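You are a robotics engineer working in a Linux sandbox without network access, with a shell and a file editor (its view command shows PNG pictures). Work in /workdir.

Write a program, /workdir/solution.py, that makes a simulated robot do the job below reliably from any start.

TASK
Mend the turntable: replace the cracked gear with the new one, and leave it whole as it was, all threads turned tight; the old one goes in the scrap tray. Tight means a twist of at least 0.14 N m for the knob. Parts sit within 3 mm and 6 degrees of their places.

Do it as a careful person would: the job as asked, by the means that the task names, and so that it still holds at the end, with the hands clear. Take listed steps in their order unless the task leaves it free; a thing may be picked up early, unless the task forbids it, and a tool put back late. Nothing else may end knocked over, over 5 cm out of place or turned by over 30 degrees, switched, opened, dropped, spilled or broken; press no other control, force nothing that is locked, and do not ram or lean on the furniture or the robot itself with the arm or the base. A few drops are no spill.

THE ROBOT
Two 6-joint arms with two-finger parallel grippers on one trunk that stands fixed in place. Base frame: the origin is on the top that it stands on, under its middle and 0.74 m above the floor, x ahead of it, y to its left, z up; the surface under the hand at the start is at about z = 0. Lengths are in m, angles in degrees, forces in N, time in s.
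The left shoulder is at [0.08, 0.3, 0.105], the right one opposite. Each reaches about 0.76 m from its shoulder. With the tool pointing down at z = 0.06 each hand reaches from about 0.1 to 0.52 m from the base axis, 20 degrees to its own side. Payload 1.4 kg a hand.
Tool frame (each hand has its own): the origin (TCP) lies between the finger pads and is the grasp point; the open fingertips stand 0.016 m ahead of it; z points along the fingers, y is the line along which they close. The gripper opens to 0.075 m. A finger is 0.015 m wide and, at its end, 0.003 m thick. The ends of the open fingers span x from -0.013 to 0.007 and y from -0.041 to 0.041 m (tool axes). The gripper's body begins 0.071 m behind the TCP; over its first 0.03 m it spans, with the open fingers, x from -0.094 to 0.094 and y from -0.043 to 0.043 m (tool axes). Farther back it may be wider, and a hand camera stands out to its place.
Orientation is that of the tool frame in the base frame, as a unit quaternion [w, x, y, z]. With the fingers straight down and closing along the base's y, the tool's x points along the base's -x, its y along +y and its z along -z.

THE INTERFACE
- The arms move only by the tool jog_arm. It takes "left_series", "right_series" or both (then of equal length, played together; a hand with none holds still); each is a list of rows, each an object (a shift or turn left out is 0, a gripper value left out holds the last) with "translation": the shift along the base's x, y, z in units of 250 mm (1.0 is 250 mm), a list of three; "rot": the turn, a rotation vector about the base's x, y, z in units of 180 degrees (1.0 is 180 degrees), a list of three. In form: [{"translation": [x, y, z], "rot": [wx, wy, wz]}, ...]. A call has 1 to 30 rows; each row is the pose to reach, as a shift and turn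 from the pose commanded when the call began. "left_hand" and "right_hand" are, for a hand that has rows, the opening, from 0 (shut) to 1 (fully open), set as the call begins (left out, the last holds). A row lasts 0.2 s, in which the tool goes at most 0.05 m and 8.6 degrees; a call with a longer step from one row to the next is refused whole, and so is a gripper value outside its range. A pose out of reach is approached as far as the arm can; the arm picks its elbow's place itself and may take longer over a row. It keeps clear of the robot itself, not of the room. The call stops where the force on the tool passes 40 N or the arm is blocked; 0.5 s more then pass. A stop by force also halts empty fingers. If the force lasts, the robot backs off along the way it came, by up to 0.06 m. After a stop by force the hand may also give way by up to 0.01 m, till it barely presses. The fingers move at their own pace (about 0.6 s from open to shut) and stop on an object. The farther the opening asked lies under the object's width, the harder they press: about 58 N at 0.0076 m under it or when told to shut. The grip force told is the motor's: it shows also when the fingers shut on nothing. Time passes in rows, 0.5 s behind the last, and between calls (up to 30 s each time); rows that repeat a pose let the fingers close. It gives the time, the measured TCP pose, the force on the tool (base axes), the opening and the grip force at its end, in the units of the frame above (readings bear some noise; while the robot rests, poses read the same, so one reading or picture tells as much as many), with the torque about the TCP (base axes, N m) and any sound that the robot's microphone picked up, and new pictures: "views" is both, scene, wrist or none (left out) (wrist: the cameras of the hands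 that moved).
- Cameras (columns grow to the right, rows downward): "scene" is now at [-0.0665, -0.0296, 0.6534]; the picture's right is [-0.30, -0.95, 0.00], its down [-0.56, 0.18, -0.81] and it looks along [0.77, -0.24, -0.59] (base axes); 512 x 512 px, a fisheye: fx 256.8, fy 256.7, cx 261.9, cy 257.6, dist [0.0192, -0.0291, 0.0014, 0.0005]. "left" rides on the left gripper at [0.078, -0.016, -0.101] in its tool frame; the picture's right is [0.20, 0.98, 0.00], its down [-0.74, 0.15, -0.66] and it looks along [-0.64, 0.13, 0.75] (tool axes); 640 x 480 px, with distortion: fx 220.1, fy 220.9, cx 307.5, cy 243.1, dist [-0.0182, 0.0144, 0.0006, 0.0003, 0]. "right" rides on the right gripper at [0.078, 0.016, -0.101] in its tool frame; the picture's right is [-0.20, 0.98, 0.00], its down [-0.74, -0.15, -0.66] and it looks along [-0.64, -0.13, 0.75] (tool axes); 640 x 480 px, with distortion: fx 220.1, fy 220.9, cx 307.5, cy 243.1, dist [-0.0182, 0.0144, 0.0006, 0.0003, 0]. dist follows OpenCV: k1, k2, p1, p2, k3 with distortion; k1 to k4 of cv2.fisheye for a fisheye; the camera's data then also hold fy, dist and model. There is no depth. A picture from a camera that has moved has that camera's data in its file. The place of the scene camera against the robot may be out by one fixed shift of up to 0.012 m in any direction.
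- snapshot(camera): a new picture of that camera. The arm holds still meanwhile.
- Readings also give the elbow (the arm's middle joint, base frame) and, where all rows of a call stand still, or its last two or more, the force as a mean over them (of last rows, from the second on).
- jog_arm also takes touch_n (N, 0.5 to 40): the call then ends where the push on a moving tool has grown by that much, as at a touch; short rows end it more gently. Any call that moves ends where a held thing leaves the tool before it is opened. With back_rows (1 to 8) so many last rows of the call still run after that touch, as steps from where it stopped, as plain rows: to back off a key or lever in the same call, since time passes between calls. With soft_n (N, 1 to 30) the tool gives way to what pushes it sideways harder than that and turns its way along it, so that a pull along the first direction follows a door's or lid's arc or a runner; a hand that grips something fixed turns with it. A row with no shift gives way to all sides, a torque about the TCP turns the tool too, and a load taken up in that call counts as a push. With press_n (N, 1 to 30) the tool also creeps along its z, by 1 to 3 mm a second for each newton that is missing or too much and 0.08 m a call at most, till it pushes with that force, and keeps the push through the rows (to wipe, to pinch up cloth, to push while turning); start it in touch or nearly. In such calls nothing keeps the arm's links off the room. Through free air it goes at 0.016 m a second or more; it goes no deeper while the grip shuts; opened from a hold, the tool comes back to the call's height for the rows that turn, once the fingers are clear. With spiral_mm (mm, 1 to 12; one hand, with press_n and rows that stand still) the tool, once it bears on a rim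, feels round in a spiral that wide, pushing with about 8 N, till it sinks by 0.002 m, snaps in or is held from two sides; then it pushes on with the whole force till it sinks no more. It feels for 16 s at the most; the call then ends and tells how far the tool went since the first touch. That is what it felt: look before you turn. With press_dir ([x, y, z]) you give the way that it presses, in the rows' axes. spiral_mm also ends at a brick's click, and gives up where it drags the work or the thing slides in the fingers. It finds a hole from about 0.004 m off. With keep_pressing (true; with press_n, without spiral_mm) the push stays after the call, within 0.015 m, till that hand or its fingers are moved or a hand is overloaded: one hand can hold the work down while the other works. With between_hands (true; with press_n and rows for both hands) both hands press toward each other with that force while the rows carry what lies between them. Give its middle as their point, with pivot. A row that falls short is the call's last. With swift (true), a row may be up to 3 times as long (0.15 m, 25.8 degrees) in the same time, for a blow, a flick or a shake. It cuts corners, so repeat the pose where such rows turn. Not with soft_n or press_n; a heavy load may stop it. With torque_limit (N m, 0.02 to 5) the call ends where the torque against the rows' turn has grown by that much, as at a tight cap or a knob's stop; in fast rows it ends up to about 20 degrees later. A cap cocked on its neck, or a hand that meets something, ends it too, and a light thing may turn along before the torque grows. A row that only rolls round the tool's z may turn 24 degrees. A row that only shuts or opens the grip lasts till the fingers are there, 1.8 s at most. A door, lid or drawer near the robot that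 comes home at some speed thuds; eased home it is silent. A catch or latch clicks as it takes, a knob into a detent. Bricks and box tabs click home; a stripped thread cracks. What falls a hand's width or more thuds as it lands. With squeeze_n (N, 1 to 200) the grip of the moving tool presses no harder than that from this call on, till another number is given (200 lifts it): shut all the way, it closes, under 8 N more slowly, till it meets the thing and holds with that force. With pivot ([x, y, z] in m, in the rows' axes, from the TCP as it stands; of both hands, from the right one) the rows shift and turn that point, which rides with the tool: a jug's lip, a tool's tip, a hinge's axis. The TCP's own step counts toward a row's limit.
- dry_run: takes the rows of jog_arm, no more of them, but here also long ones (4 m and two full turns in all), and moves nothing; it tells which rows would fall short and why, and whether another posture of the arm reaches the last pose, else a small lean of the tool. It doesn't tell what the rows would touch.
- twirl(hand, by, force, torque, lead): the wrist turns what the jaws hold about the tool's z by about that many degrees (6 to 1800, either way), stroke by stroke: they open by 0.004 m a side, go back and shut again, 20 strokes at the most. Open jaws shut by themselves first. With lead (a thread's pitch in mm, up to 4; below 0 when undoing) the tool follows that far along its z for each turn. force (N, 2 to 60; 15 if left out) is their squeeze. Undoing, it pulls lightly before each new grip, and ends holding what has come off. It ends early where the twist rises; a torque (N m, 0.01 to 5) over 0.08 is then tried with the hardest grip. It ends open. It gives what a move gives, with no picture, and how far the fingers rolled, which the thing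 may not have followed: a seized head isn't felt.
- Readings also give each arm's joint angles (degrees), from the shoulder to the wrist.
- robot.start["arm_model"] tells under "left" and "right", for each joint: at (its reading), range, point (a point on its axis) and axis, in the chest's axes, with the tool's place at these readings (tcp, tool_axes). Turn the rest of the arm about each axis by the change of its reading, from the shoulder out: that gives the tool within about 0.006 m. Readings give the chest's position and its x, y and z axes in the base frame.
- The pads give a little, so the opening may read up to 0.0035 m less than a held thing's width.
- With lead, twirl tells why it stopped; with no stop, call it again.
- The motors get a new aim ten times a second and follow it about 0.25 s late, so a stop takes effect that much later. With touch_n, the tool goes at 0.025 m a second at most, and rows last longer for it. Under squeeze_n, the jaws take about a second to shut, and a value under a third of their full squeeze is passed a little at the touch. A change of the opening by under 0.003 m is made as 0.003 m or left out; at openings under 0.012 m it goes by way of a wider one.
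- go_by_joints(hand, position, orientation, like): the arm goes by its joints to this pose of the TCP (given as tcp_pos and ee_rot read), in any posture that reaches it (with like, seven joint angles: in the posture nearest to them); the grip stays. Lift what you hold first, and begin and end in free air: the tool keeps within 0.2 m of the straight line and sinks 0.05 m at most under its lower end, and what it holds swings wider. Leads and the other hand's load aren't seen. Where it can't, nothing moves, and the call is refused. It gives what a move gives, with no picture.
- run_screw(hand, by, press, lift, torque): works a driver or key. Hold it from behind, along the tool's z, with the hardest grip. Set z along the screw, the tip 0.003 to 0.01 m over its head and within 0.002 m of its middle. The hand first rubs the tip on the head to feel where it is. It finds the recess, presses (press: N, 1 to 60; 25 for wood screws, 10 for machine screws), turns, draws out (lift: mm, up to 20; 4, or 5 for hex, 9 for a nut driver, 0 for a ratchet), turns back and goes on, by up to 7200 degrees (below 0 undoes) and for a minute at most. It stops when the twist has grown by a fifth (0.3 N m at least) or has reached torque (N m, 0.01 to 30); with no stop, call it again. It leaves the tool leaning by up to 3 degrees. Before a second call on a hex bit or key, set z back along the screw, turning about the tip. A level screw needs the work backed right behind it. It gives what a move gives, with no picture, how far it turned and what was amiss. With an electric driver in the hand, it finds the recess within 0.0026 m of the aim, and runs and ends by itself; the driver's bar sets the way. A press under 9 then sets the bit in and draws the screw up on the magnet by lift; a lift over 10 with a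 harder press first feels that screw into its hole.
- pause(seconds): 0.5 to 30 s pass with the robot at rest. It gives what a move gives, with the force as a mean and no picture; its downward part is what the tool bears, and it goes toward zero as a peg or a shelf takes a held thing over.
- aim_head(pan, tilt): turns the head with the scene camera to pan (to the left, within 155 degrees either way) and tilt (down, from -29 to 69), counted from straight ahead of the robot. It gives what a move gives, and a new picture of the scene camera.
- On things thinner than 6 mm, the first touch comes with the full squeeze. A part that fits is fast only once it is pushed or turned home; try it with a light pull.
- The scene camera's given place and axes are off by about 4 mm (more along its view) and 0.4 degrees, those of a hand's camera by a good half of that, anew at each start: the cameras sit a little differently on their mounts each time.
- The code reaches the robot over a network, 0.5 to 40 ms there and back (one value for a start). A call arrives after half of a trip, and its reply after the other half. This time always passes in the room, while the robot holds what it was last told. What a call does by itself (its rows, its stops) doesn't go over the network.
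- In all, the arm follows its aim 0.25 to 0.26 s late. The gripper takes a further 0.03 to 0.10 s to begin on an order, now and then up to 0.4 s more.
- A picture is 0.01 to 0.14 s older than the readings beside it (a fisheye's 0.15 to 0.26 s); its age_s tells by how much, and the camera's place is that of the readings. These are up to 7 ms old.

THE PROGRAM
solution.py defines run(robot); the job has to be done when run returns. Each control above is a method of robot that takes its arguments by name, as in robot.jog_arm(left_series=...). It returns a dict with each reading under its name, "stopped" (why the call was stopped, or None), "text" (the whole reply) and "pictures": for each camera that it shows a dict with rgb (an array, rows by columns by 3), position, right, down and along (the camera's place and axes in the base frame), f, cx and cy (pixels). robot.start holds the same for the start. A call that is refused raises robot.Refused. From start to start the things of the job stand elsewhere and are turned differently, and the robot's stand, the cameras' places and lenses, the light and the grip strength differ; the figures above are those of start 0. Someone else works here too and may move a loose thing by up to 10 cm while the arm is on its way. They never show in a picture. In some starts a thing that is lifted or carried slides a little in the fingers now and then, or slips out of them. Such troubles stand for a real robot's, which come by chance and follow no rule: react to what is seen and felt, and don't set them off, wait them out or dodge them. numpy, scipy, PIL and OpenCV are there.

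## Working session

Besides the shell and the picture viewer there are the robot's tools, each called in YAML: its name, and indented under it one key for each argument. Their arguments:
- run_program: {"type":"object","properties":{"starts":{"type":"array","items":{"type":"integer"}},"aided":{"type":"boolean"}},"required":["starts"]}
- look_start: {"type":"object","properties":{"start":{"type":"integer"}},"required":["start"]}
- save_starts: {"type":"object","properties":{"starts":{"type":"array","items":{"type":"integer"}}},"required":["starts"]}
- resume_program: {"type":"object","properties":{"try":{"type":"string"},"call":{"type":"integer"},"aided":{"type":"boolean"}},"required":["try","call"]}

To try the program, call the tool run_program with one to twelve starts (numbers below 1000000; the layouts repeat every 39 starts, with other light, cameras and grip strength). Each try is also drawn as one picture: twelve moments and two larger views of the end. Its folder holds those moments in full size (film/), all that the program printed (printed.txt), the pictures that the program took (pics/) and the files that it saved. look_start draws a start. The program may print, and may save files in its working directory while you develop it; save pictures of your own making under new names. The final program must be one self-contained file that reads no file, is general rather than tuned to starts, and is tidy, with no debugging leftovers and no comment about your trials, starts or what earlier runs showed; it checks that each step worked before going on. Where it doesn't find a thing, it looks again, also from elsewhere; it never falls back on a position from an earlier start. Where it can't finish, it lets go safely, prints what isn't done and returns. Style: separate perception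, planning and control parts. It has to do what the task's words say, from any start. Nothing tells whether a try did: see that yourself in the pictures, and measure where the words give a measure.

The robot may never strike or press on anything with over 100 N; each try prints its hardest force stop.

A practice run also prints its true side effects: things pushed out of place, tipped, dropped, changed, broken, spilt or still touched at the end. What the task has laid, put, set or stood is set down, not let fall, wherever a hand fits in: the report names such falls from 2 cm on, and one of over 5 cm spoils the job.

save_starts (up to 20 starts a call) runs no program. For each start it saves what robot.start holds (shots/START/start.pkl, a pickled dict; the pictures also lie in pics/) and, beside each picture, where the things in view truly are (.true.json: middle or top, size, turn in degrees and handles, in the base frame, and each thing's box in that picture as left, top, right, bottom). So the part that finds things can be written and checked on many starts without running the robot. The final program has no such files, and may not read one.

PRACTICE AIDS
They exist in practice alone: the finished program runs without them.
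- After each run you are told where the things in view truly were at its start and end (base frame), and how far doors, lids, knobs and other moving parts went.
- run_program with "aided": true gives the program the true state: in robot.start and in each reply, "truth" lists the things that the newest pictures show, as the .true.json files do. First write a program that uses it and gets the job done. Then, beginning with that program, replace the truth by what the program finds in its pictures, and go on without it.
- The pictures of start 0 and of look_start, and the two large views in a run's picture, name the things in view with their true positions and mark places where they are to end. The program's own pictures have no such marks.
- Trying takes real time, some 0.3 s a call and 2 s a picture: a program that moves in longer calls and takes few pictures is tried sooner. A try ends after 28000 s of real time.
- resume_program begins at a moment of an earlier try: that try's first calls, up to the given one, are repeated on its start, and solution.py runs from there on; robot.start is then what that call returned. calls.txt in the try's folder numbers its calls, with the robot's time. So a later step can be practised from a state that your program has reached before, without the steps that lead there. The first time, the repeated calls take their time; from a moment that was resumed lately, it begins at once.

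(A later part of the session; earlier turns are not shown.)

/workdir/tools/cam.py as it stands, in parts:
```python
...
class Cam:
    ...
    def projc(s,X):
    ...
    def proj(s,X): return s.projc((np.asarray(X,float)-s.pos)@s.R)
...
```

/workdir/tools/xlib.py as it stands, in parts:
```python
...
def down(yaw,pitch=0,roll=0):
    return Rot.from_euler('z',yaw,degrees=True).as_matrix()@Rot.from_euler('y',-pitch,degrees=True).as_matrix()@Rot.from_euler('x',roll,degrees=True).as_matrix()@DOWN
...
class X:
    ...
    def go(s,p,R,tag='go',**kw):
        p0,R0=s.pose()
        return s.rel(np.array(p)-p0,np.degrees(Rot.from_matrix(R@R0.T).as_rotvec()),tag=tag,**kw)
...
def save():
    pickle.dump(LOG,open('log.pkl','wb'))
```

View /workdir/view/a.png

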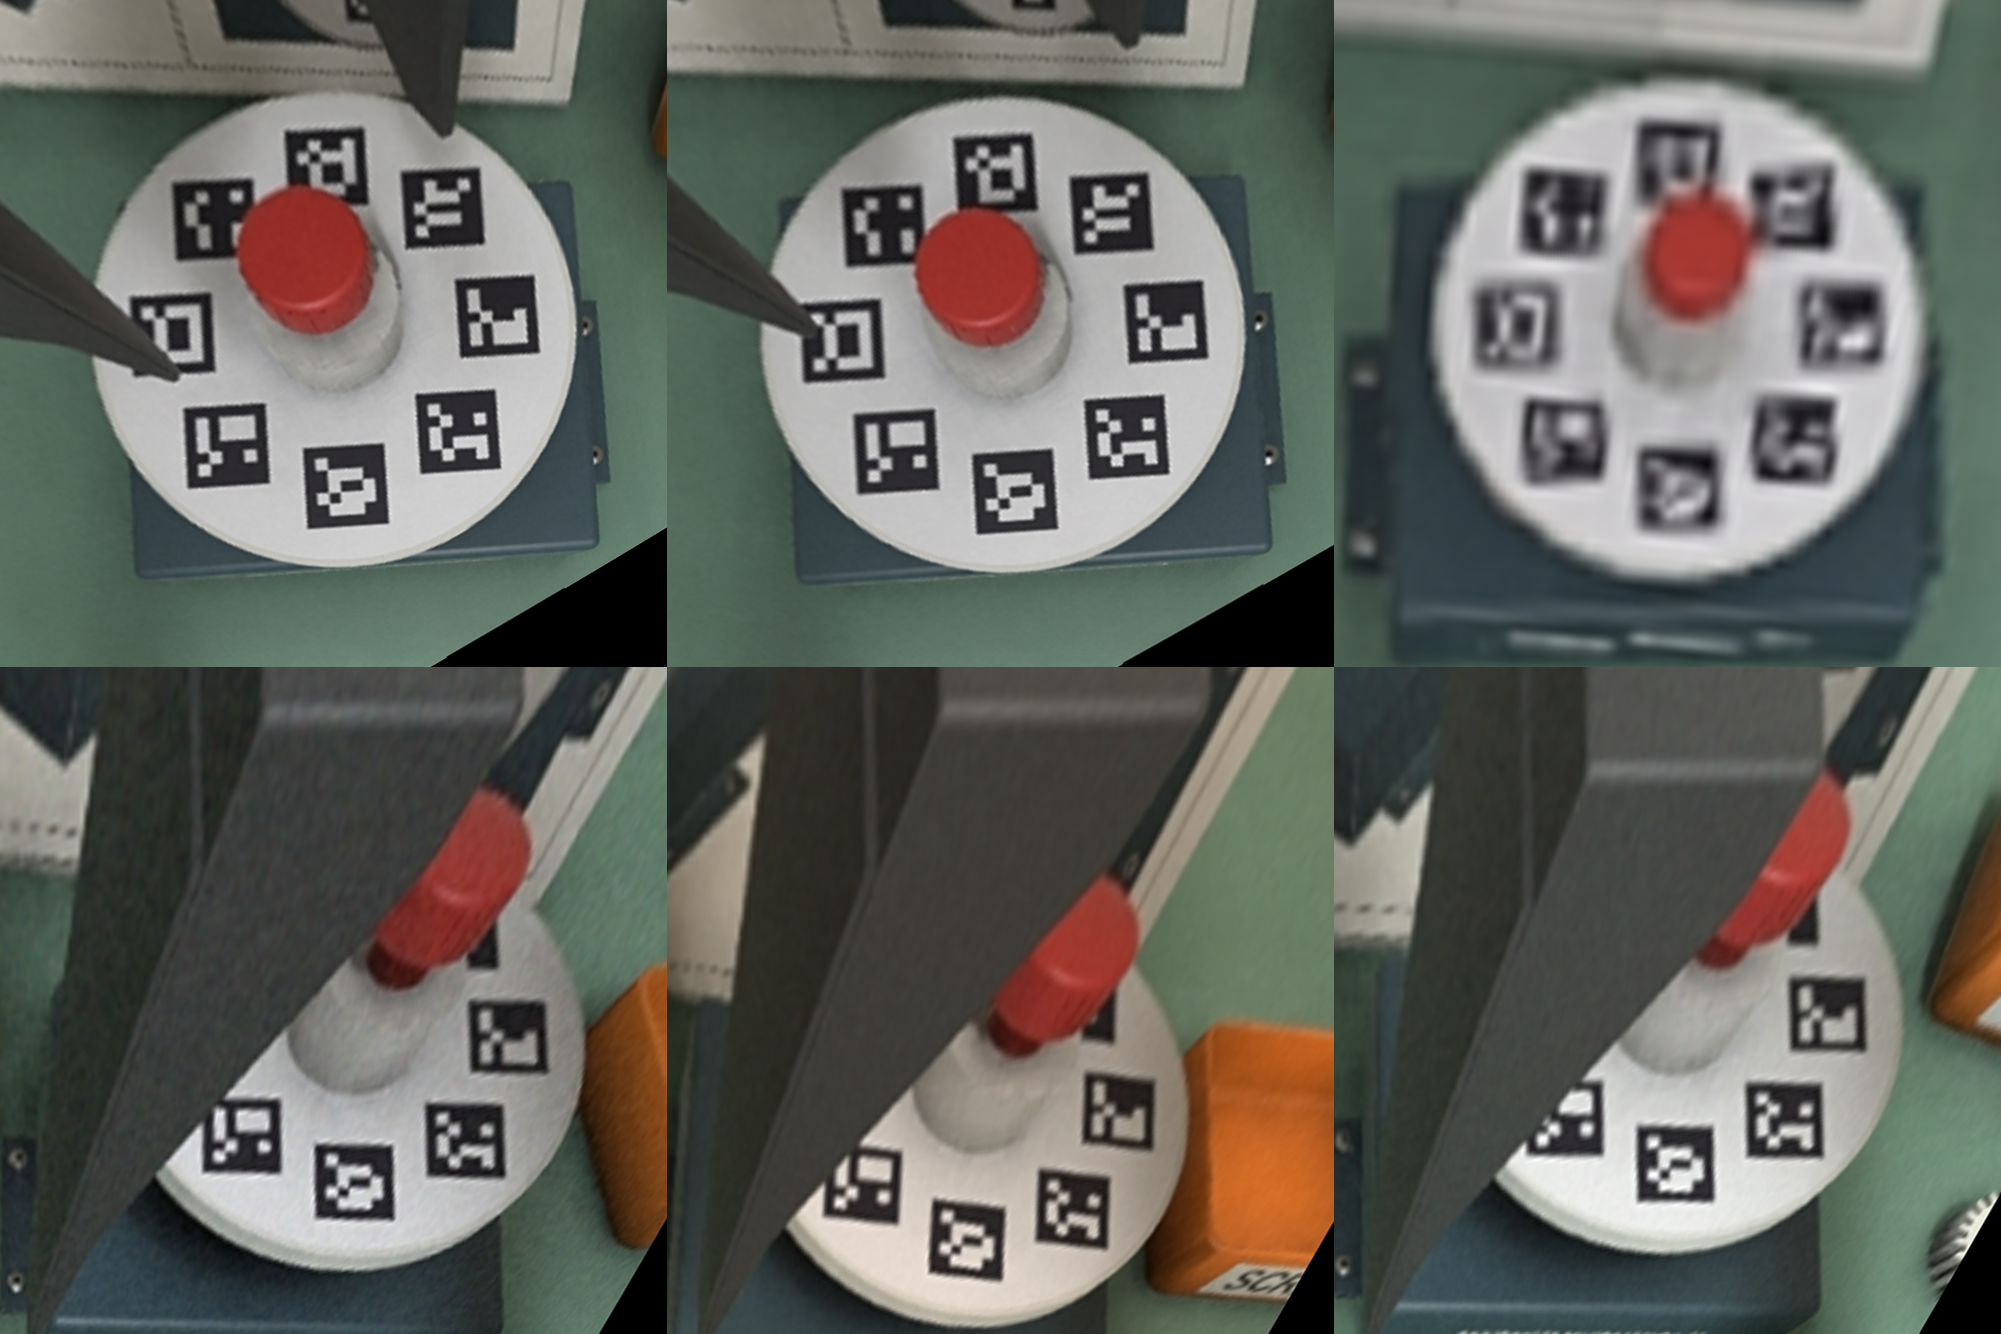

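```bash
cd /workdir; cat > tools/pat.py <<'E'
import sys; sys.path.insert(0,'/workdir/tools')
from cam import *; import pickle
from PIL import Image
from scipy.optimize import least_squares
from scipy.spatial.transform import Rotation as Rot
from scipy.ndimage import map_coordinates
L=pickle.load(open('/workdir/runs/003_start0/log.pkl','rb'))
c=Cam(L[4][1]['pictures']['right'])
# rough marker centres in the rectified picture (col,row), order: +x, then counter-clockwise
px=np.array([(994,172),(883,225),(843,340),(896,452),(1015,491),(1127,437),(1166,322),(1112,212)],float)-[667,0]
W=np.c_[0.277+0.1-px[:,1]*0.0003,-0.1+0.1-px[:,0]*0.0003,np.full(8,0.072)]
uv=c.proj(W)
a=np.radians(np.arange(8)*45)
M=np.c_[np.cos(a),np.sin(a),0*a]*0.049
ok,rv,tv=cv2.solvePnP(M,uv,c.K,c.D,flags=cv2.SOLVEPNP_IPPE)
R=Rot.from_rotvec(rv.ravel()).as_matrix();t=tv.ravel()
g=cv2.cvtColor(c.rgb,cv2.COLOR_RGB2GRAY).astype(float)
for k in range(8):
    o=(np.arange(7)-3)*0.024/7
    X,Y=np.meshgrid(o,o,indexing='ij')
    P=M[k]+np.stack([X,Y,0*X],-1)
    u=c.projc(P@R.T+t); v=map_coordinates(g,[u[...,1],u[...,0]],order=1)
    print(k,' '.join(''.join('1' if x>110 else '0' for x in row[1:6]) for row in v[1:6]), np.sort(np.abs(v[1:6,1:6].ravel()-110))[:3].round())
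gg=np.arange(-0.08,0.08,0.0002);X,Y=np.meshgrid(gg,gg,indexing='ij')
u=c.projc(np.stack([X,Y,0*X],-1)@R.T+t).astype(np.float32)
Image.fromarray(cv2.remap(c.rgb,u[...,0],u[...,1],cv2.INTER_CUBIC)).save('/workdir/view/a.png')
E
python3 tools/pat.py
```

```text
0 01110 10010 10010 11101 10010 [37. 39. 43.]
1 10010 10010 00001 00001 10010 [45. 51. 52.]
2 11101 10010 10010 10010 11101 [72. 72. 73.]
3 00001 10010 00001 11101 11101 [65. 66. 67.]
4 01110 11101 10010 01110 00001 [62. 64. 65.]
5 10010 11101 00001 10010 00001 [65. 65. 66.]
6 11101 11101 10010 00001 00001 [69. 70. 70.]
7 00001 01110 00001 01110 10010 [68. 69. 69.]
```

View /workdir/view/a.png

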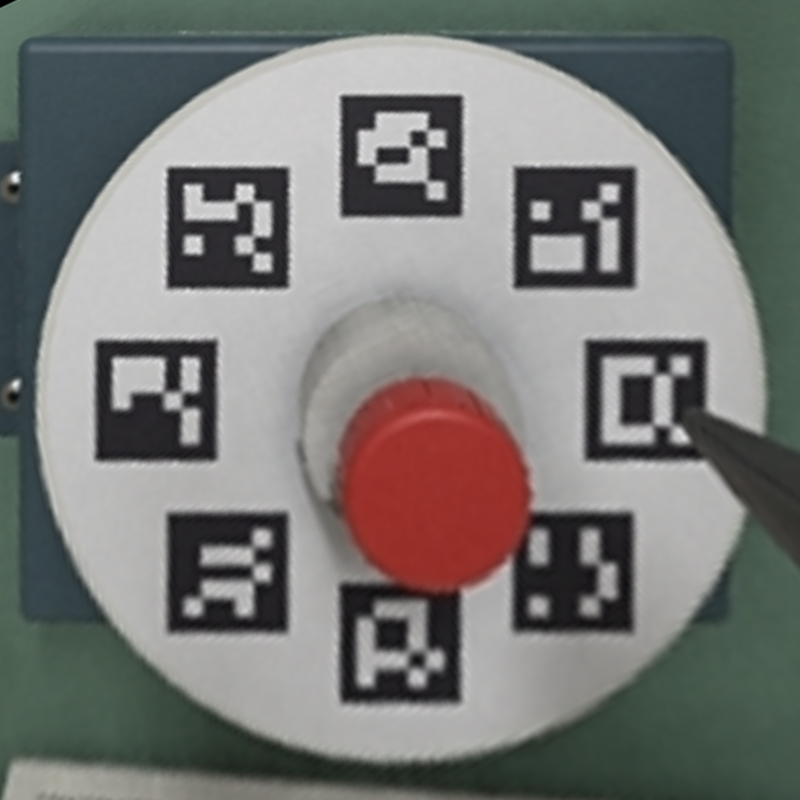

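```bash
cd /workdir; cat > tools/x2.py <<'E'
def run(robot):
    T={t['name']:t for t in robot.start['truth'] if 'centre' in t}
    P=np.array(T['marker platter']['centre']); side='left' if P[1]>0.1 else 'right'
    a=X(robot,side); B=np.array([0.06,0.3 if side=='left' else -0.3])
    d=P[:2]-B; az=np.degrees(np.arctan2(d[1],d[0])); r0=np.linalg.norm(d)
    def pol(r,t,z): return np.r_[B+r*np.array([np.cos(np.radians(t)),np.sin(np.radians(t))]),z]
    a.go(pol(0.28,0,0.16),down(0))
    rng=np.random.default_rng(1)
    for dr,dt,z,yaw,pit in [(0,0,.16,0,0),(0,0,.135,0,0),(0,0,.16,0,0),(0,0,.16,40,0),(0,0,.16,80,0),(0,0,.16,40,0),(0,0,.16,0,0),(0,0,.16,-40,0),(0,0,.16,-80,0),(0,0,.16,-40,0),(0,0,.16,0,0),
        (0,8,.16,0,0),(0,0,.16,0,0),(0,-8,.16,0,0),(0,0,.16,0,0),(-.04,0,.16,0,0),(0,0,.16,0,0),(.03,0,.15,0,0),(0,0,.16,0,0),(0,0,.2,0,15),(0,0,.16,0,0),(-.05,0,.15,0,-5),(-.1,0,.15,0,0),(-.12,15,.15,-30,0),(-.12,-15,.15,30,0),(-.03,-25,.14,50,0),(0.03,-25,.13,70,0),(-0.03,25,.14,-50,0),(0,0,.16,0,0)]:
        a.go(pol(r0+dr,az+dt,z),down(az+yaw,pit),views='wrist',hold=2,tag='cal')
    save()
E
cat tools/xlib.py tools/x2.py > solution.py
```

```text
(no output)
```

run_program:
  starts: [0,2,32,4]
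  aided: true

```text
start 0: the program ran to its end; ended at 54 s after 30 calls; force stops 0; side effects: none; picture: runs/004_start0/film.png
truly, at the start (base frame, m): new gear middle [0.26, -0.348, 0.01], turned -39.0 degrees; marker platter middle [0.277, -0.1, 0.077], turned -90.0 degrees; knob middle [0.277, -0.1, 0.098], turned -90.0 degrees; scrap tray top [0.406, -0.295, 0.004], turned -112.0 degrees; scrap tray middle [0.406, -0.295, 0.014], turned -112.0 degrees; rubber pad middle [0.367, -0.535, 0.012], turned -75.0 degrees; leaflet middle [0.517, 0.008, 0.133], turned -95.0 degrees; toothed rack middle [0.282, -0.576, 0.017], turned -85.0 degrees; pinion middle [0.217, -0.54, 0.009], turned 0.0 degrees; gripper finger middle [0.377, -0.615, 0.043], turned -100.0 degrees; servo middle [0.215, -0.62, 0.025], turned -78.0 degrees
truly, at the end (base frame, m): new gear middle [0.26, -0.348, 0.01], turned -39.0 degrees; marker platter middle [0.277, -0.1, 0.077], turned -90.0 degrees; knob middle [0.277, -0.1, 0.098], turned -90.0 degrees; scrap tray top [0.406, -0.295, 0.004], turned -112.0 degrees; leaflet middle [0.517, 0.008, 0.133], turned -95.0 degrees; scrap tray middle [0.406, -0.295, 0.014], turned -112.0 degrees
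18.8 [ 0.2745 -0.1029  0.1602] [-37.3   0.   -0.3] F [-3.0, -2.8, -3.0] M [-0.02, -0.03, 0.01] w 0.075 0.1 stop: None
cal t=20.9 [ 0.2804 -0.0981  0.16  ] [ 1.7 -0.3  0.3] F [-4.0, -4.1, -4.2] M [-0.05, -0.08, -0.04] w 0.075 0.0 stop: None
cal t=23.1 [ 0.276  -0.0985  0.1598] [42.7  0.4  0. ] F [-5.4, -5.6, -3.0] M [0.02, -0.05, 0.0] w 0.075 0.1 stop: None
cal t=24.4 [ 0.247  -0.0719  0.1599] [43.6  0.4  0. ] F [-1.6, -2.4, -2.1] M [-0.01, 0.01, 0.03] w 0.075 0.1 stop: None
cal t=25.8 [ 0.2756 -0.1009  0.1602] [41.7  0.3 -0. ] F [-0.1, -0.5, -1.5] M [-0.02, -0.04, -0.03] w 0.075 0.0 stop: None
cal t=27.1 [ 0.3029 -0.1333  0.161 ] [42.8 -0.3 -0.1] F [-4.2, -1.6, -3.4] M [-0.05, -0.04, -0.03] w 0.075 0.0 stop: None
cal t=28.5 [ 0.2767 -0.1008  0.1602] [43.5 -0.3  0. ] F [-0.1, 0.3, 1.1] M [-0.01, 0.03, 0.05] w 0.075 0.1 stop: None
cal t=29.8 [ 0.2485 -0.1265  0.1582] [42.6  0.4  0.2] F [4.5, 3.1, 2.5] M [-0.03, 0.02, 0.04] w 0.075 0.1 stop: None
cal t=31.2 [ 0.2786 -0.0988  0.1598] [42.5 -0.8  0.1] F [-5.2, -5.1, -3.0] M [0.04, -0.06, 0.05] w 0.075 0.0 stop: None
cal t=32.3 [ 0.2994 -0.0779  0.1515] [42.8 -0.1 -0. ] F [-5.5, -4.9, -4.1] M [0.01, -0.04, 0.02] w 0.075 0.0 stop: None
cal t=33.7 [ 0.2753 -0.1017  0.1583] [42.6  0.7  0. ] F [4.1, 4.6, 2.6] M [-0.06, 0.01, 0.03] w 0.075 0.0 stop: None
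cal t=35.2 [ 0.2753 -0.1007  0.2008] [ 42.7 -14.6   0.1] F [3.9, 4.3, 3.5] M [-0.08, 0.06, 0.0] w 0.075 0.2 stop: None
cal t=36.8 [ 0.2788 -0.0979  0.1609] [42.7 -1.  -0. ] F [-2.9, -2.1, -1.7] M [0.09, -0.03, 0.02] w 0.075 0.1 stop: None
cal t=38.1 [ 0.24   -0.1358  0.1494] [42.5  5.2  0. ] F [2.1, 3.1, 2.3] M [0.03, -0.01, 0.03] w 0.075 0.0 stop: None
cal t=39.5 [ 0.2017 -0.1679  0.1514] [43.1  0.9 -0. ] F [2.4, 2.4, 2.2] M [-0.05, 0.06, 0.01] w 0.075 0.0 stop: None
cal t=41.4 [ 0.1554 -0.1499  0.1497] [12.6 -0.7  0.4] F [3.1, 1.6, 2.6] M [0.01, 0.03, 0.07] w 0.075 0.1 stop: None
cal t=44.2 [ 0.2157 -0.2194  0.1488] [71.7 -0.3 -0.8] F [2.5, 3.1, 2.0] M [0.02, 0.02, -0.06] w 0.075 0.1 stop: None
cal t=46.0 [ 0.3091 -0.2215  0.1404] [92.8  0.8  0.5] F [-1.9, 1.5, -1.8] M [-0.04, 0.0, -0.06] w 0.075 0.1 stop: None
cal t=47.5 [ 0.3704 -0.2023  0.1309] [112.6  -0.2   0.1] F [-5.1, -1.7, -2.4] M [-0.06, 0.0, -0.02] w 0.075 0.1 stop: None
cal t=52.0 [ 0.1631 -0.0507  0.1389] [-6.3 -0.3  0.1] F [2.6, 4.0, 2.6] M [0.05, 0.05, 0.04] w 0.075 0.1 stop: None
cal t=54.4 [ 0.2787 -0.101   0.1591] [41.7 -0.3 -0.4] F [-1.7, -0.6, -1.8] M [0.03, -0.06, -0.04] w 0.075 0.0 stop: None

start 2: the program ran to its end; ended at 55 s after 30 calls; force stops 0; side effects: none; picture: runs/004_start2/film.png
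truly, at the start (base frame, m): new gear middle [0.225, -0.348, 0.01], turned 72.0 degrees; marker platter middle [0.267, -0.158, 0.077], turned -45.0 degrees; knob middle [0.267, -0.158, 0.098], turned -45.0 degrees; scrap tray top [0.422, -0.306, 0.004], turned -62.0 degrees; scrap tray middle [0.422, -0.306, 0.014], turned -62.0 degrees; leaflet middle [0.485, -0.057, 0.133], turned -47.0 degrees; pinion middle [0.535, -0.511, 0.009], turned 45.0 degrees; rubber pad middle [0.638, -0.402, 0.012], turned -30.0 degrees; toothed rack middle [0.606, -0.491, 0.017], turned -40.0 degrees; servo middle [0.591, -0.569, 0.025], turned -33.0 degrees; gripper finger middle [0.701, -0.451, 0.043], turned -55.0 degrees
truly, at the end (base frame, m): new gear middle [0.225, -0.348, 0.01], turned 72.0 degrees; marker platter middle [0.267, -0.158, 0.077], turned -45.0 degrees; knob middle [0.267, -0.158, 0.098], turned -45.0 degrees; scrap tray top [0.422, -0.306, 0.004], turned -62.0 degrees; leaflet middle [0.485, -0.057, 0.133], turned -47.0 degrees; scrap tray middle [0.422, -0.306, 0.014], turned -62.0 degrees
l t=18.6 [ 0.2674 -0.1566  0.1598] [-45.5   0.2   0.2] F [4.5, 2.4, 2.2] M [0.01, -0.02, 0.03] w 0.075 0.1 stop: None
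cal t=20.8 [ 0.2666 -0.1584  0.1606] [-6.9 -0.1  0.5] F [-3.8, -2.3, -2.4] M [0.03, -0.02, -0.07] w 0.075 0.1 stop: None
cal t=22.9 [ 0.2672 -0.1562  0.1602] [34.6 -0.3  0.2] F [-2.1, -2.5, -1.9] M [0.02, -0.02, -0.08] w 0.075 0.0 stop: None
cal t=24.3 [ 0.2447 -0.1306  0.1591] [35.5  0.1  0.1] F [-2.2, -2.8, -4.0] M [0.09, 0.0, 0.06] w 0.075 0.1 stop: None
cal t=25.6 [ 0.2671 -0.1587  0.1606] [33.5 -0.  -0.3] F [-3.2, -1.5, -1.4] M [0.04, 0.0, -0.05] w 0.075 0.0 stop: None
cal t=27.0 [ 0.2851 -0.1895  0.1598] [34.4  0.2 -0.2] F [3.0, 1.3, 2.3] M [0.01, 0.02, -0.04] w 0.075 0.0 stop: None
cal t=28.4 [ 0.2675 -0.1586  0.1607] [35.4 -0.  -0.3] F [-0.7, -0.7, 0.8] M [0.0, 0.06, 0.07] w 0.075 0.1 stop: None
cal t=29.7 [ 0.2337 -0.1808  0.1594] [34.7  0.4 -0.1] F [4.5, 1.5, 2.5] M [-0.05, 0.0, -0.01] w 0.075 0.1 stop: None
cal t=31.1 [ 0.2665 -0.1579  0.1608] [34.1 -0.3 -0.1] F [-3.5, -3.2, -3.8] M [0.0, -0.01, 0.04] w 0.075 0.1 stop: None
cal t=32.5 [ 0.2909 -0.142   0.1503] [33.8  0.1  0. ] F [-4.9, -2.2, -2.7] M [-0.04, 0.0, -0.02] w 0.075 0.1 stop: None
cal t=33.8 [ 0.2693 -0.1558  0.1584] [34.6  0.   0. ] F [4.6, 3.4, 2.3] M [-0.02, -0.06, -0.06] w 0.075 0.0 stop: None
cal t=35.4 [ 0.264  -0.1598  0.2   ] [ 34.4 -14.2   0.2] F [2.2, 1.4, 0.4] M [-0.08, 0.09, -0.02] w 0.075 0.0 stop: None
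cal t=36.9 [ 0.2691 -0.1569  0.1612] [34.4 -1.1  0. ] F [-4.9, -2.6, -3.0] M [0.01, -0.07, 0.01] w 0.075 0.0 stop: None
cal t=38.3 [ 0.2261 -0.1858  0.1495] [34.7  5.2 -0.1] F [4.1, 1.8, 1.7] M [0.03, 0.0, 0.0] w 0.075 0.0 stop: None
cal t=39.6 [ 0.1834 -0.2157  0.1502] [34.6  0.4 -0. ] F [3.3, 0.9, 2.3] M [-0.04, 0.03, 0.01] w 0.075 0.0 stop: None
cal t=41.6 [ 0.1467 -0.1984  0.1496] [ 4.8 -0.4  0.3] F [2.7, 1.2, 1.8] M [0.05, -0.03, 0.06] w 0.075 0.1 stop: None
cal t=44.4 [ 0.1839 -0.2554  0.1498] [63.3 -0.1 -0.3] F [1.7, 2.2, 2.1] M [0.01, -0.04, -0.03] w 0.075 0.1 stop: None
cal t=46.1 [ 0.2754 -0.2674  0.1402] [84.4  0.5  0.5] F [-3.9, -0.2, -3.4] M [-0.1, -0.01, -0.03] w 0.075 0.1 stop: None
cal t=47.7 [ 0.3369 -0.2529  0.1308] [104.5   0.1   0.3] F [-4.2, -0.4, -1.9] M [-0.07, 0.05, -0.04] w 0.075 0.0 stop: None
cal t=52.2 [ 0.1743 -0.1079  0.1395] [-14.5  -0.5  -0.2] F [3.3, 2.7, 3.2] M [0.08, -0.02, 0.06] w 0.075 0.1 stop: None
cal t=54.6 [ 0.2672 -0.1591  0.1603] [33.4 -0.4 -0.6] F [-4.1, -2.3, -3.0] M [-0.01, -0.08, -0.11] w 0.075 0.0 stop: None

start 32: the program ran to its end; ended at 55 s after 30 calls; force stops 0; side effects: none; picture: runs/004_start32/film.png
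truly, at the start (base frame, m): new gear middle [0.141, 0.238, 0.01], turned 2.0 degrees; marker platter middle [0.277, 0.4, 0.077], turned -90.0 degrees; knob middle [0.277, 0.4, 0.098], turned -90.0 degrees; scrap tray top [0.329, 0.214, 0.004], turned -88.0 degrees; slotted cover middle [0.392, -0.28, 0.004], turned -88.0 degrees; leaflet middle [0.596, -0.28, 0.133], turned -90.0 degrees; gripper finger middle [0.377, -0.115, 0.043], turned -100.0 degrees; toothed rack middle [0.302, -0.484, 0.017], turned 95.0 degrees; servo middle [0.215, -0.12, 0.025], turned -78.0 degrees; rubber pad middle [0.367, -0.035, 0.012], turned -75.0 degrees; toothed rack middle [0.282, -0.076, 0.017], turned -85.0 degrees; leaflet middle [0.484, 0.512, 0.133], turned -90.0 degrees; pinion middle [0.217, -0.04, 0.009], turned 0.0 degrees; scrap tray middle [0.329, 0.214, 0.014], turned -88.0 degrees
truly, at the end (base frame, m): new gear middle [0.141, 0.238, 0.01], turned 2.0 degrees; marker platter middle [0.277, 0.4, 0.077], turned -90.0 degrees; knob middle [0.277, 0.4, 0.098], turned -90.0 degrees; scrap tray top [0.329, 0.214, 0.004], turned -88.0 degrees; slotted cover middle [0.392, -0.28, 0.004], turned -88.0 degrees; leaflet middle [0.596, -0.28, 0.133], turned -90.0 degrees; gripper finger middle [0.377, -0.115, 0.043], turned -100.0 degrees; leaflet middle [0.484, 0.512, 0.133], turned -90.0 degrees; scrap tray middle [0.329, 0.214, 0.014], turned -88.0 degrees; toothed rack middle [0.302, -0.484, 0.017], turned 95.0 degrees; servo middle [0.215, -0.12, 0.025], turned -78.0 degrees; rubber pad middle [0.367, -0.035, 0.012], turned -75.0 degrees; toothed rack middle [0.282, -0.076, 0.017], turned -85.0 degrees; pinion middle [0.217, -0.04, 0.009], turned 0.0 degrees
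0, 0.04] w 0.0751 0.1 stop: None
cal t=19.5 [0.2771 0.3986 0.1602] [-55.1  -0.1  -0.1] F [3.8, 1.9, 2.9] M [-0.04, 0.03, 0.08] w 0.0751 0.1 stop: None
cal t=21.6 [0.2756 0.4    0.1601] [-16.7   0.    0. ] F [-3.9, -2.1, -3.5] M [-0.06, -0.01, -0.08] w 0.0751 0.0 stop: None
cal t=23.8 [0.2782 0.4018 0.1602] [24.7  0.   0. ] F [0.3, -0.4, 0.1] M [-0.02, -0.02, -0.06] w 0.0751 0.1 stop: None
cal t=25.1 [0.2612 0.4275 0.1594] [25.9  0.2 -0.1] F [4.0, 3.0, 2.5] M [-0.01, 0.03, 0.04] w 0.0751 0.1 stop: None
cal t=26.5 [0.2766 0.4    0.1599] [23.7  0.1  0. ] F [2.1, 2.5, -0.8] M [-0.02, 0.02, -0.09] w 0.0751 0.0 stop: None
cal t=27.8 [0.2885 0.3694 0.1604] [25.   0.  -0.1] F [0.5, 0.5, -2.1] M [-0.02, -0.03, -0.06] w 0.0751 0.0 stop: None
cal t=29.2 [0.2768 0.3986 0.1604] [26.  -0.1 -0. ] F [-0.6, 0.0, -0.6] M [-0.07, -0.02, 0.08] w 0.0751 0.1 stop: None
cal t=30.5 [0.2424 0.3838 0.1603] [24.5 -0.1  0.1] F [3.9, 1.1, 1.4] M [-0.03, -0.04, 0.08] w 0.0751 0.1 stop: None
cal t=31.9 [0.2769 0.3997 0.16  ] [24.2 -0.1  0.1] F [-3.9, -2.2, -3.9] M [-0.03, -0.04, 0.0] w 0.0751 0.1 stop: None
cal t=33.2 [0.3013 0.4123 0.1503] [24.6  0.2  0. ] F [-5.0, -2.4, -3.1] M [-0.03, 0.06, 0.04] w 0.0751 0.1 stop: None
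cal t=34.4 [0.2802 0.4022 0.1596] [24.7 -0.2 -0. ] F [5.1, 0.8, 1.7] M [-0.01, -0.03, 0.0] w 0.0751 0.0 stop: None
cal t=35.9 [0.2735 0.3992 0.1993] [ 24.7 -14.3   0.2] F [-0.9, -0.9, -2.0] M [-0.02, 0.05, 0.0] w 0.0751 0.0 stop: None
cal t=37.5 [0.2794 0.4012 0.1604] [24.6 -0.9  0. ] F [-4.9, -1.3, -4.0] M [0.02, -0.05, -0.04] w 0.0751 0.2 stop: None
cal t=38.8 [0.2327 0.3787 0.1496] [24.6  5.1 -0.1] F [3.9, 2.6, 3.3] M [-0.01, -0.1, -0.07] w 0.0751 0.1 stop: None
cal t=40.1 [0.1852 0.3575 0.1512] [25.   0.5 -0. ] F [3.3, 0.1, 2.0] M [0.01, 0.02, -0.01] w 0.0751 0.0 stop: None
cal t=42.1 [0.1533 0.3769 0.1498] [-4.4 -0.4  0.4] F [2.7, 0.6, 1.9] M [0.01, -0.04, 0.08] w 0.0751 0.0 stop: None
cal t=44.8 [0.1761 0.3224 0.149 ] [53.4 -0.1 -0.3] F [1.9, 2.9, 2.0] M [0.05, -0.04, -0.08] w 0.0751 0.1 stop: None
cal t=46.6 [0.2651 0.2955 0.1402] [74.8  0.5  0.3] F [-3.7, 0.5, -2.8] M [-0.05, 0.04, -0.05] w 0.0751 0.1 stop: None
cal t=48.1 [0.3287 0.2982 0.1305] [94.5  0.3  0.2] F [-4.6, 0.6, -2.6] M [-0.08, 0.07, -0.05] w 0.0751 0.1 stop: None
cal t=52.7 [0.1978 0.4628 0.1397] [-23.9  -0.4   0.2] F [3.4, 1.3, 1.6] M [0.11, 0.03, 0.05] w 0.0751 0.1 stop: None
cal t=55.0 [0.277  0.3994 0.1597] [23.5 -0.8 -0.5] F [-5.0, -1.8, -3.6] M [0.03, -0.08, -0.06] w 0.0751 0.1 stop: None

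start 4: the program ran to its end; ended at 54 s after 30 calls; force stops 0; side effects: none; picture: runs/004_start4/film.png
truly, at the start (base frame, m): new gear middle [0.369, -0.099, 0.01], turned -174.0 degrees; marker platter middle [0.227, -0.1, 0.077], turned -90.0 degrees; knob middle [0.227, -0.1, 0.098], turned -90.0 degrees; scrap tray top [0.309, -0.319, 0.004], turned -71.0 degrees; scrap tray middle [0.309, -0.319, 0.014], turned -71.0 degrees; leaflet middle [0.537, -0.207, 0.133], turned -87.0 degrees; rubber pad middle [0.317, -0.535, 0.012], turned -75.0 degrees; gripper finger middle [0.327, -0.615, 0.043], turned -100.0 degrees; toothed rack middle [0.232, -0.576, 0.017], turned -85.0 degrees; pinion middle [0.167, -0.54, 0.009], turned 0.0 degrees; servo middle [0.165, -0.62, 0.025], turned -78.0 degrees
truly, at the end (base frame, m): new gear middle [0.369, -0.099, 0.01], turned -174.0 degrees; marker platter middle [0.227, -0.1, 0.077], turned -90.0 degrees; knob middle [0.227, -0.1, 0.098], turned -90.0 degrees; scrap tray top [0.309, -0.319, 0.004], turned -71.0 degrees; scrap tray middle [0.309, -0.319, 0.014], turned -71.0 degrees; leaflet middle [0.537, -0.207, 0.133], turned -87.0 degrees
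6  0.1606] [-29.9   0.2  -0.3] F [1.4, 2.1, 0.9] M [-0.06, -0.01, 0.02] w 0.0749 0.0 stop: None
cal t=20.9 [ 0.2276 -0.1013  0.1604] [ 8.8 -0.1  0.1] F [-4.0, -3.8, -2.4] M [-0.06, -0.04, -0.05] w 0.0749 0.1 stop: None
cal t=23.1 [ 0.2289 -0.0981  0.1596] [50.1 -0.1 -0. ] F [-3.0, -3.2, -2.6] M [-0.04, -0.05, -0.08] w 0.0749 0.1 stop: None
cal t=24.4 [ 0.2    -0.0804  0.1596] [51.2  0.1  0. ] F [2.0, 4.2, 2.1] M [0.01, -0.03, 0.1] w 0.0749 0.0 stop: None
cal t=25.8 [ 0.224  -0.098   0.1608] [49.4  0.1  0.2] F [-4.3, -3.9, -3.6] M [-0.01, -0.06, -0.08] w 0.0749 0.0 stop: None
cal t=27.1 [ 0.2518 -0.1244  0.1606] [49.8  0.1  0. ] F [2.3, 2.2, 2.3] M [0.03, -0.03, -0.09] w 0.0749 0.1 stop: None
cal t=28.4 [ 0.2283 -0.1024  0.1601] [51.3  0.3 -0. ] F [-0.6, -1.0, -1.3] M [0.01, 0.0, 0.03] w 0.0749 0.0 stop: None
cal t=29.8 [ 0.2015 -0.1304  0.1609] [50.2  0.2  0.1] F [3.5, 3.6, 2.5] M [-0.07, -0.02, 0.08] w 0.0749 0.1 stop: None
cal t=31.1 [ 0.2255 -0.1003  0.1563] [50.3 -0.4 -0. ] F [-3.4, -4.8, -2.6] M [-0.02, 0.01, 0.06] w 0.0749 0.0 stop: None
cal t=32.5 [ 0.2481 -0.0754  0.1508] [50.1 -0.5  0.2] F [-4.2, -4.1, -2.4] M [0.06, -0.08, 0.07] w 0.0749 0.0 stop: None
cal t=33.8 [ 0.227  -0.1005  0.1609] [50.1  0.3 -0. ] F [3.8, 4.1, 1.9] M [0.01, -0.02, 0.03] w 0.0749 0.1 stop: None
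cal t=35.4 [ 0.227  -0.1011  0.1999] [ 49.8 -14.4  -0.1] F [2.0, 2.0, 2.0] M [-0.02, 0.0, 0.03] w 0.0749 0.0 stop: None
cal t=36.9 [ 0.2269 -0.0992  0.1596] [50.2 -0.9 -0. ] F [-2.0, -3.9, -2.9] M [0.09, -0.04, 0.05] w 0.0749 0.0 stop: None
cal t=38.2 [ 0.1955 -0.1389  0.1486] [49.7  5.3  0. ] F [2.5, 4.2, 1.9] M [0.03, -0.01, -0.03] w 0.0749 0.1 stop: None
cal t=39.6 [ 0.1617 -0.1769  0.1502] [50.1  0.4  0. ] F [2.3, 2.6, 2.9] M [-0.03, 0.02, -0.05] w 0.0749 0.0 stop: None
cal t=41.5 [ 0.1195 -0.1702  0.1516] [21.  -0.5  0.3] F [2.6, 1.9, 1.9] M [0.06, 0.01, 0.06] w 0.0749 0.1 stop: None
cal t=44.3 [ 0.174  -0.2168  0.1507] [79.  -0.  -0.2] F [0.5, 3.7, 2.7] M [0.03, 0.03, -0.01] w 0.0749 0.0 stop: None
cal t=46.0 [ 0.2667 -0.2056  0.138 ] [100.    0.3   0.2] F [-4.7, -2.1, -2.5] M [-0.03, 0.0, -0.07] w 0.0749 0.1 stop: None
cal t=47.5 [ 0.3219 -0.1769  0.1306] [120.1   0.1  -0.1] F [-4.9, -2.0, -3.0] M [-0.03, 0.05, -0.05] w 0.0749 0.0 stop: None
cal t=52.1 [ 0.1228 -0.0767  0.1411] [ 1.6 -0.   0.2] F [1.6, 3.5, 0.9] M [0.03, 0.0, 0.08] w 0.0749 0.0 stop: None
cal t=54.4 [ 0.2263 -0.0978  0.1591] [48.7 -0.7 -0.1] F [-4.7, -4.6, -2.8] M [0.04, -0.01, -0.06] w 0.0749 0.0 stop: None
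```

```bash
cd /workdir; cat > tools/plat.py <<'E'
import sys; sys.path.insert(0,'/workdir/tools')
from cam import *; import pickle
from scipy.optimize import least_squares
from scipy.spatial.transform import Rotation as Rot
from scipy.ndimage import map_coordinates, gaussian_filter
CODES="""01110 10010 10010 11101 10010
10010 10010 00001 00001 10010
11101 10010 10010 10010 11101
00001 10010 00001 11101 11101
01110 11101 10010 01110 00001
10010 11101 00001 10010 00001
11101 11101 10010 00001 00001
00001 01110 00001 01110 10010""".split('\n')
BITS=np.array([np.pad([[int(c) for c in w] for w in l.split()],1) for l in CODES],float)
RING=0.049;SIDE=0.024
def centres(ring=None):
    a=np.radians(np.arange(8)*45); return np.c_[np.cos(a),np.sin(a),0*a]*(ring or RING)
def tmpl(k,res,blur,margin=0.002,side=None):
    side=side or SIDE
    n=int((side/2+margin)/res); o=np.arange(-n*4-2,n*4+3)*res/4
    i=np.floor((o+side/2)/(side/7)).astype(int); ok=(i>=0)&(i<7)
    T=np.where(ok[:,None]&ok[None,:],BITS[k][np.clip(i,0,6)][:,np.clip(i,0,6)],1.)
    return gaussian_filter(T,blur/res*4)[2::4,2::4].astype(np.float32)
def match(c,g,R,t,res,search,blur):
    out=[]
    for k,m in enumerate(centres()):
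        T=tmpl(k,res,blur); n=T.shape[0]//2+int(search/res); o=np.arange(-n,n+1)*res
        X,Y=np.meshgrid(o,o,indexing='ij'); P=(m+np.stack([X,Y,0*X],-1))@R.T+t
        if P[...,2].min()<0.02: continue
        u=c.projc(P).astype(np.float32)
        im=cv2.remap(g,u[...,0],u[...,1],cv2.INTER_CUBIC)
        s=cv2.matchTemplate(im,T,cv2.TM_CCOEFF_NORMED); i,j=np.unravel_index(s.argmax(),s.shape)
        if 0<i<s.shape[0]-1 and 0<j<s.shape[1]-1:
            f=lambda a,b,c_:0.5*(a-c_)/(a-2*b+c_-1e-9)
            d=(np.array([i+f(*s[i-1:i+2,j]),j+f(*s[i,j-1:j+2])])-s.shape[0]//2)*res
            out.append((k,s[i,j],c.projc((m+np.r_[d,0])@R.T+t)))
    return out
def fit(c,R,t,ms):
    M=centres()[[m[0] for m in ms]];uv=np.array([m[2] for m in ms])
    def f(x): return np.r_[(c.projc(M@(Rot.from_rotvec(x[:3]).as_matrix()@R).T+t+x[3:])-uv).ravel(),x[:3]*0.3]
    r=least_squares(f,np.zeros(6),loss='soft_l1',f_scale=0.3,x_scale=[1,1,1,.1,.1,.1])
    return Rot.from_rotvec(r.x[:3]).as_matrix()@R,t+r.x[3:],np.sqrt(np.mean(r.fun[:-3]**2))
def platter(c,Rw,pw):
    g=cv2.cvtColor(c.rgb,cv2.COLOR_RGB2GRAY).astype(np.float32)
    R=c.R.T@Rw;t=c.R.T@(pw-c.pos)
    for res,search,blur,thr in((0.001,0.03,0.0012,0.6),(0.0005,0.004,0.0007,0.8),(0.0004,0.002,0.0006,0.9),(0.0004,0.002,0.0006,0.9)):
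        ms=[m for m in match(c,g,R,t,res,search,blur) if m[1]>thr]
        if len(ms)<4: return None
        R,t,e=fit(c,R,t,ms)
    return R,t,e,ms
if __name__=='__main__':
    np.set_printoptions(precision=2,suppress=True,linewidth=200)
    D={}
    for s in (0,2,32,4):
        L=pickle.load(open(f'/workdir/runs/004_start{s}/log.pkl','rb'))
        T={t['name']:t for t in L[0][1]['truth'] if 'centre' in t}['marker platter']
        side='left' if T['centre'][1]>0.1 else 'right'
        pw=np.r_[T['centre'][:2],0.072];Rw=Rot.from_euler('z',T['yaw']+90,degrees=True).as_matrix()
        D[s]=dict(start={k:v for k,v in L[0][1].items() if k!='pictures'},side=side,pw=pw,Rw=Rw,obs=[])
        for tag,r in L:
            if tag!='cal': continue
            c=Cam(r['pictures'][side]);o=platter(c,Rw,pw)
            if o is None: print(s,'none');continue
            R,t,e,ms=o;Rc=Rw@R.T;pc=pw-Rc@t
            if s in(0,): print(s,len(ms),'%.2f'%e,'dpos',(pc-c.pos)*1e3,'drot',np.degrees(Rot.from_matrix(Rc@c.R.T).as_rotvec()),r[side+'_joint angles'])
            D[s]['obs'].append(dict(r={k:v for k,v in r.items() if k not in('pictures','text')},pic={k:v for k,v in r['pictures'][side].items() if k!='rgb'},ms=ms,Rc=Rc,pc=pc,e=e))
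    pickle.dump(D,open('/workdir/tools/cal.pkl','wb'))
E
python3 tools/plat.py
```

```text
0 8 0.02 dpos [-11.57  10.12  -0.05] drot [-1.   -2.09 -3.73] [42.9, 15.1, 0.0, 79.2, 85.8, 90.1, 0.6]
0 6 0.02 dpos [-11.99   9.9   -0.4 ] drot [-1.29 -1.93 -3.77] [42.7, 15.0, 0.0, 85.3, 80.6, 90.0, 0.3]
0 8 0.03 dpos [-11.36  10.05  -0.49] drot [-1.03 -1.98 -3.87] [42.7, 15.1, 0.0, 79.7, 84.4, 90.0, 0.1]
0 8 0.03 dpos [-15.45   1.97   2.41] drot [-0.98 -2.03 -4.15] [47.7, 13.8, 0.0, 81.3, 85.0, 90.0, -34.6]
0 8 0.04 dpos [-14.64  -7.91   5.66] drot [-0.99 -2.11 -4.13] [50.7, 7.6, 0.0, 88.3, 84.5, 90.0, -72.2]
0 8 0.04 dpos [-16.17   1.84   3.15] drot [-0.93 -1.97 -3.64] [47.9, 13.0, 0.0, 81.9, 84.6, 90.1, -35.9]
0 8 0.02 dpos [-11.56   9.54   0.08] drot [-0.95 -1.99 -3.66] [42.6, 15.3, 0.0, 79.1, 85.3, 90.1, -0.1]
0 8 0.02 dpos [-2.95 11.97 -2.2 ] drot [-1.24 -1.95 -3.65] [37.6, 13.8, 0.0, 81.3, 85.4, 90.1, 35.2]
0 8 0.02 dpos [ 4.72  8.82 -1.86] drot [-1.32 -1.98 -3.67] [34.4, 7.3, 0.0, 88.8, 84.2, 90.1, 71.6]
0 8 0.02 dpos [-1.55 11.84 -1.84] drot [-1.19 -2.02 -4.2 ] [37.6, 13.6, 0.0, 81.3, 84.6, 90.0, 35.8]
0 8 0.02 dpos [-10.74   8.96  -0.26] drot [-1.06 -2.16 -4.18] [43.0, 15.7, 0.0, 78.7, 85.8, 90.0, 0.3]
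0 7 0.01 dpos [-11.9    9.66  -0.75] drot [-1.01 -2.14 -3.9 ] [49.7, 15.6, 0.0, 78.9, 85.8, 89.9, 6.1]
0 8 0.03 dpos [-10.91   9.5   -0.07] drot [-1.19 -2.   -3.96] [42.6, 15.2, 0.0, 79.3, 85.7, 90.0, 0.9]
0 7 0.01 dpos [-11.32   9.17   0.37] drot [-1.25 -1.99 -3.89] [35.6, 14.9, 0.0, 79.4, 85.4, 90.0, -7.2]
0 8 0.02 dpos [-11.52   9.1    0.26] drot [-1.11 -2.   -3.78] [42.7, 14.9, 0.0, 79.6, 85.2, 90.0, -0.9]
0 4 0.01 dpos [-11.64   8.31  -0.05] drot [-1.13 -2.13 -3.75] [42.6, 6.9, 0.0, 89.9, 83.7, 89.9, 0.0]
0 8 0.02 dpos [-11.45   9.67   0.08] drot [-1.03 -2.08 -3.77] [42.6, 15.1, 0.0, 79.3, 84.8, 89.9, 0.1]
0 8 0.03 dpos [-10.67   9.72  -0.  ] drot [-1.   -2.09 -3.98] [42.8, 22.7, 0.0, 71.3, 86.0, 90.0, 0.1]
0 8 0.02 dpos [-11.47   9.45  -0.05] drot [-1.2  -1.98 -3.81] [42.7, 15.5, 0.0, 79.4, 85.8, 90.0, 0.0]
0 8 0.03 dpos [-11.21   8.83   1.65] drot [-0.3  -1.04 -4.23] [42.7, 3.2, 0.0, 83.1, 79.1, 89.9, 0.1]
0 8 0.03 dpos [-11.25   9.49   0.14] drot [-0.98 -1.99 -3.92] [42.7, 15.2, 0.0, 79.0, 84.9, 90.0, 0.0]
0 4 0.01 dpos [-11.6    8.98  -1.22] drot [-1.17 -2.56 -3.61] [42.4, 8.1, 0.0, 91.4, 85.6, 90.0, -0.1]
0 none
0 none
0 6 0.02 dpos [-15.77   1.62   1.79] drot [-1.08 -2.13 -3.92] [36.2, -14.1, 0.0, 111.4, 82.0, 90.4, -35.5]
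0 4 0.02 dpos [-15.04  -2.29   5.79] drot [-1.5  -1.78 -3.8 ] [26.7, 1.5, 0.0, 99.7, 79.5, 90.5, -66.0]
0 none
0 4 0.01 dpos [-2.59 12.54 -3.96] drot [-0.73 -2.29 -3.92] [59.2, 2.7, 0.0, 98.6, 78.5, 90.3, 65.5]
0 8 0.03 dpos [-11.44   9.94  -0.24] drot [-1.   -2.06 -3.85] [42.4, 15.1, 0.0, 79.6, 84.9, 90.4, 0.7]
2 none
2 none
2 none
32 none
32 none
4 none
4 none
```

```bash
cd /workdir; cat > tools/errfit.py <<'E'
import sys; sys.path.insert(0,'/workdir/tools')
from plat import *; from kin import Kin
np.set_printoptions(precision=2,suppress=True,linewidth=200)
D=pickle.load(open('/workdir/tools/cal.pkl','rb'))
for s,d in D.items():
    k=Kin(d['start'],d['side']); O=d['obs']; side=d['side']
    for o in O:
        o['q']=np.array(o['r'][side+'_joint angles'])[k.idx]; o['c']=Cam(o['pic'])
        p,R,o['pts'],o['ax']=k.fk(o['q'],True); o['dfk']=(p-o['r'][side+'_tcp_pos'])*1e3
    print('start',s,'fk mismatch mm',np.abs([o['dfk'] for o in O]).max(0))
    def model(x,o):
        R,p=o['c'].R,o['c'].pos
        p=p+R@x[6:9]*1e-3; R=R@Rot.from_rotvec(np.radians(x[9:12])).as_matrix()
        for i in range(5,-1,-1):
            dq=x[i]
            Ri=Rot.from_rotvec(o['ax'][i]*np.radians(dq)).as_matrix()
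            p=o['pts'][i]+Ri@(p-o['pts'][i]);R=Ri@R
        return R,p
    def res(x):
        out=[]
        for o in O:
            if len(o['ms'])<6: continue
            R,p=model(x,o); pw=d['pw']+np.r_[x[14:16],x[13]]*1e-3
            pc=pw+(o['pc']-d['pw'])*(1+x[12]*0.01)
            out.append(np.r_[(p-pc)*1e3/0.4,np.degrees(Rot.from_matrix(R@o['Rc'].T).as_rotvec())/0.12])
        return np.array(out)
    prior=np.r_[[3]*6,[2.5]*3,[0.25]*3,3,1,.3,.3]
    r=least_squares(lambda x:np.r_[res(x).ravel(),x/prior],np.zeros(16))
    sd=np.sqrt(np.diag(np.linalg.inv(r.jac.T@r.jac)))
    print(' joints',r.x[:6],'mount',r.x[6:12],'scale%',r.x[12],'dz,dxy',r.x[13:]);print(' sd    ',sd)
    e=res(r.x)*np.r_[[.4]*3,[.12]*3];print(' rms',np.sqrt((e**2).mean(0)),'max',np.abs(e).max(0))
E
python3 tools/errfit.py
```

```text
start 0 fk mismatch mm [0.62 0.38 0.45]
 joints [ 0.74 -0.89  0.57 -0.34  2.25  4.65] mount [ 4.15 -1.3   1.43  0.02  0.07 -0.01] scale% -1.7273701523020357 dz,dxy [1.13 0.48 0.21]
 sd     [0.06 0.09 0.5  0.45 0.05 0.25 0.56 1.13 1.39 0.05 0.16 0.19 0.25 0.9  0.28 0.28]
 rms [0.4  0.35 0.44 0.09 0.1  0.17] max [1.04 0.62 1.07 0.18 0.27 0.32]
start 2 fk mismatch mm [0.54 0.61 0.29]
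 joints [ 0.31 -0.56  0.72 -0.54 -0.07  0.63] mount [ 0.57 -0.63 -3.51  0.12  0.19  0.14] scale% -1.9539022721489032 dz,dxy [ 0.78  0.03 -0.04]
 sd     [0.08 0.1  0.59 0.53 0.05 0.26 0.57 1.33 1.53 0.06 0.16 0.19 0.45 0.89 0.29 0.29]
 rms [0.39 0.34 0.31 0.08 0.09 0.13] max [0.83 0.78 0.83 0.18 0.25 0.27]
start 32 fk mismatch mm [0.39 0.46 0.45]
 joints [-1.03  0.57  0.44 -0.16 -2.8   2.92] mount [-1.9   4.65 -3.48  0.04 -0.14 -0.11] scale% -0.7196145664268606 dz,dxy [-0.07 -0.52 -0.75]
 sd     [0.07 0.09 0.52 0.48 0.05 0.25 0.55 1.24 1.43 0.05 0.16 0.19 0.25 0.87 0.27 0.27]
 rms [0.51 0.5  0.36 0.08 0.08 0.2 ] max [1.02 1.22 1.05 0.25 0.22 0.42]
start 4 fk mismatch mm [0.6  0.57 0.39]
 joints [-1.25  0.75  0.04  1.01 -0.95 -2.05] mount [-1.35  3.08 -4.2  -0.19  0.14  0.13] scale% -0.9618902318589606 dz,dxy [ 1.1  -0.71 -0.07]
 sd     [0.07 0.1  0.55 0.49 0.05 0.25 0.56 1.23 1.43 0.06 0.16 0.19 0.28 0.89 0.28 0.28]
 rms [0.42 0.58 0.36 0.07 0.1  0.15] max [0.99 1.22 0.99 0.16 0.28 0.25]
```

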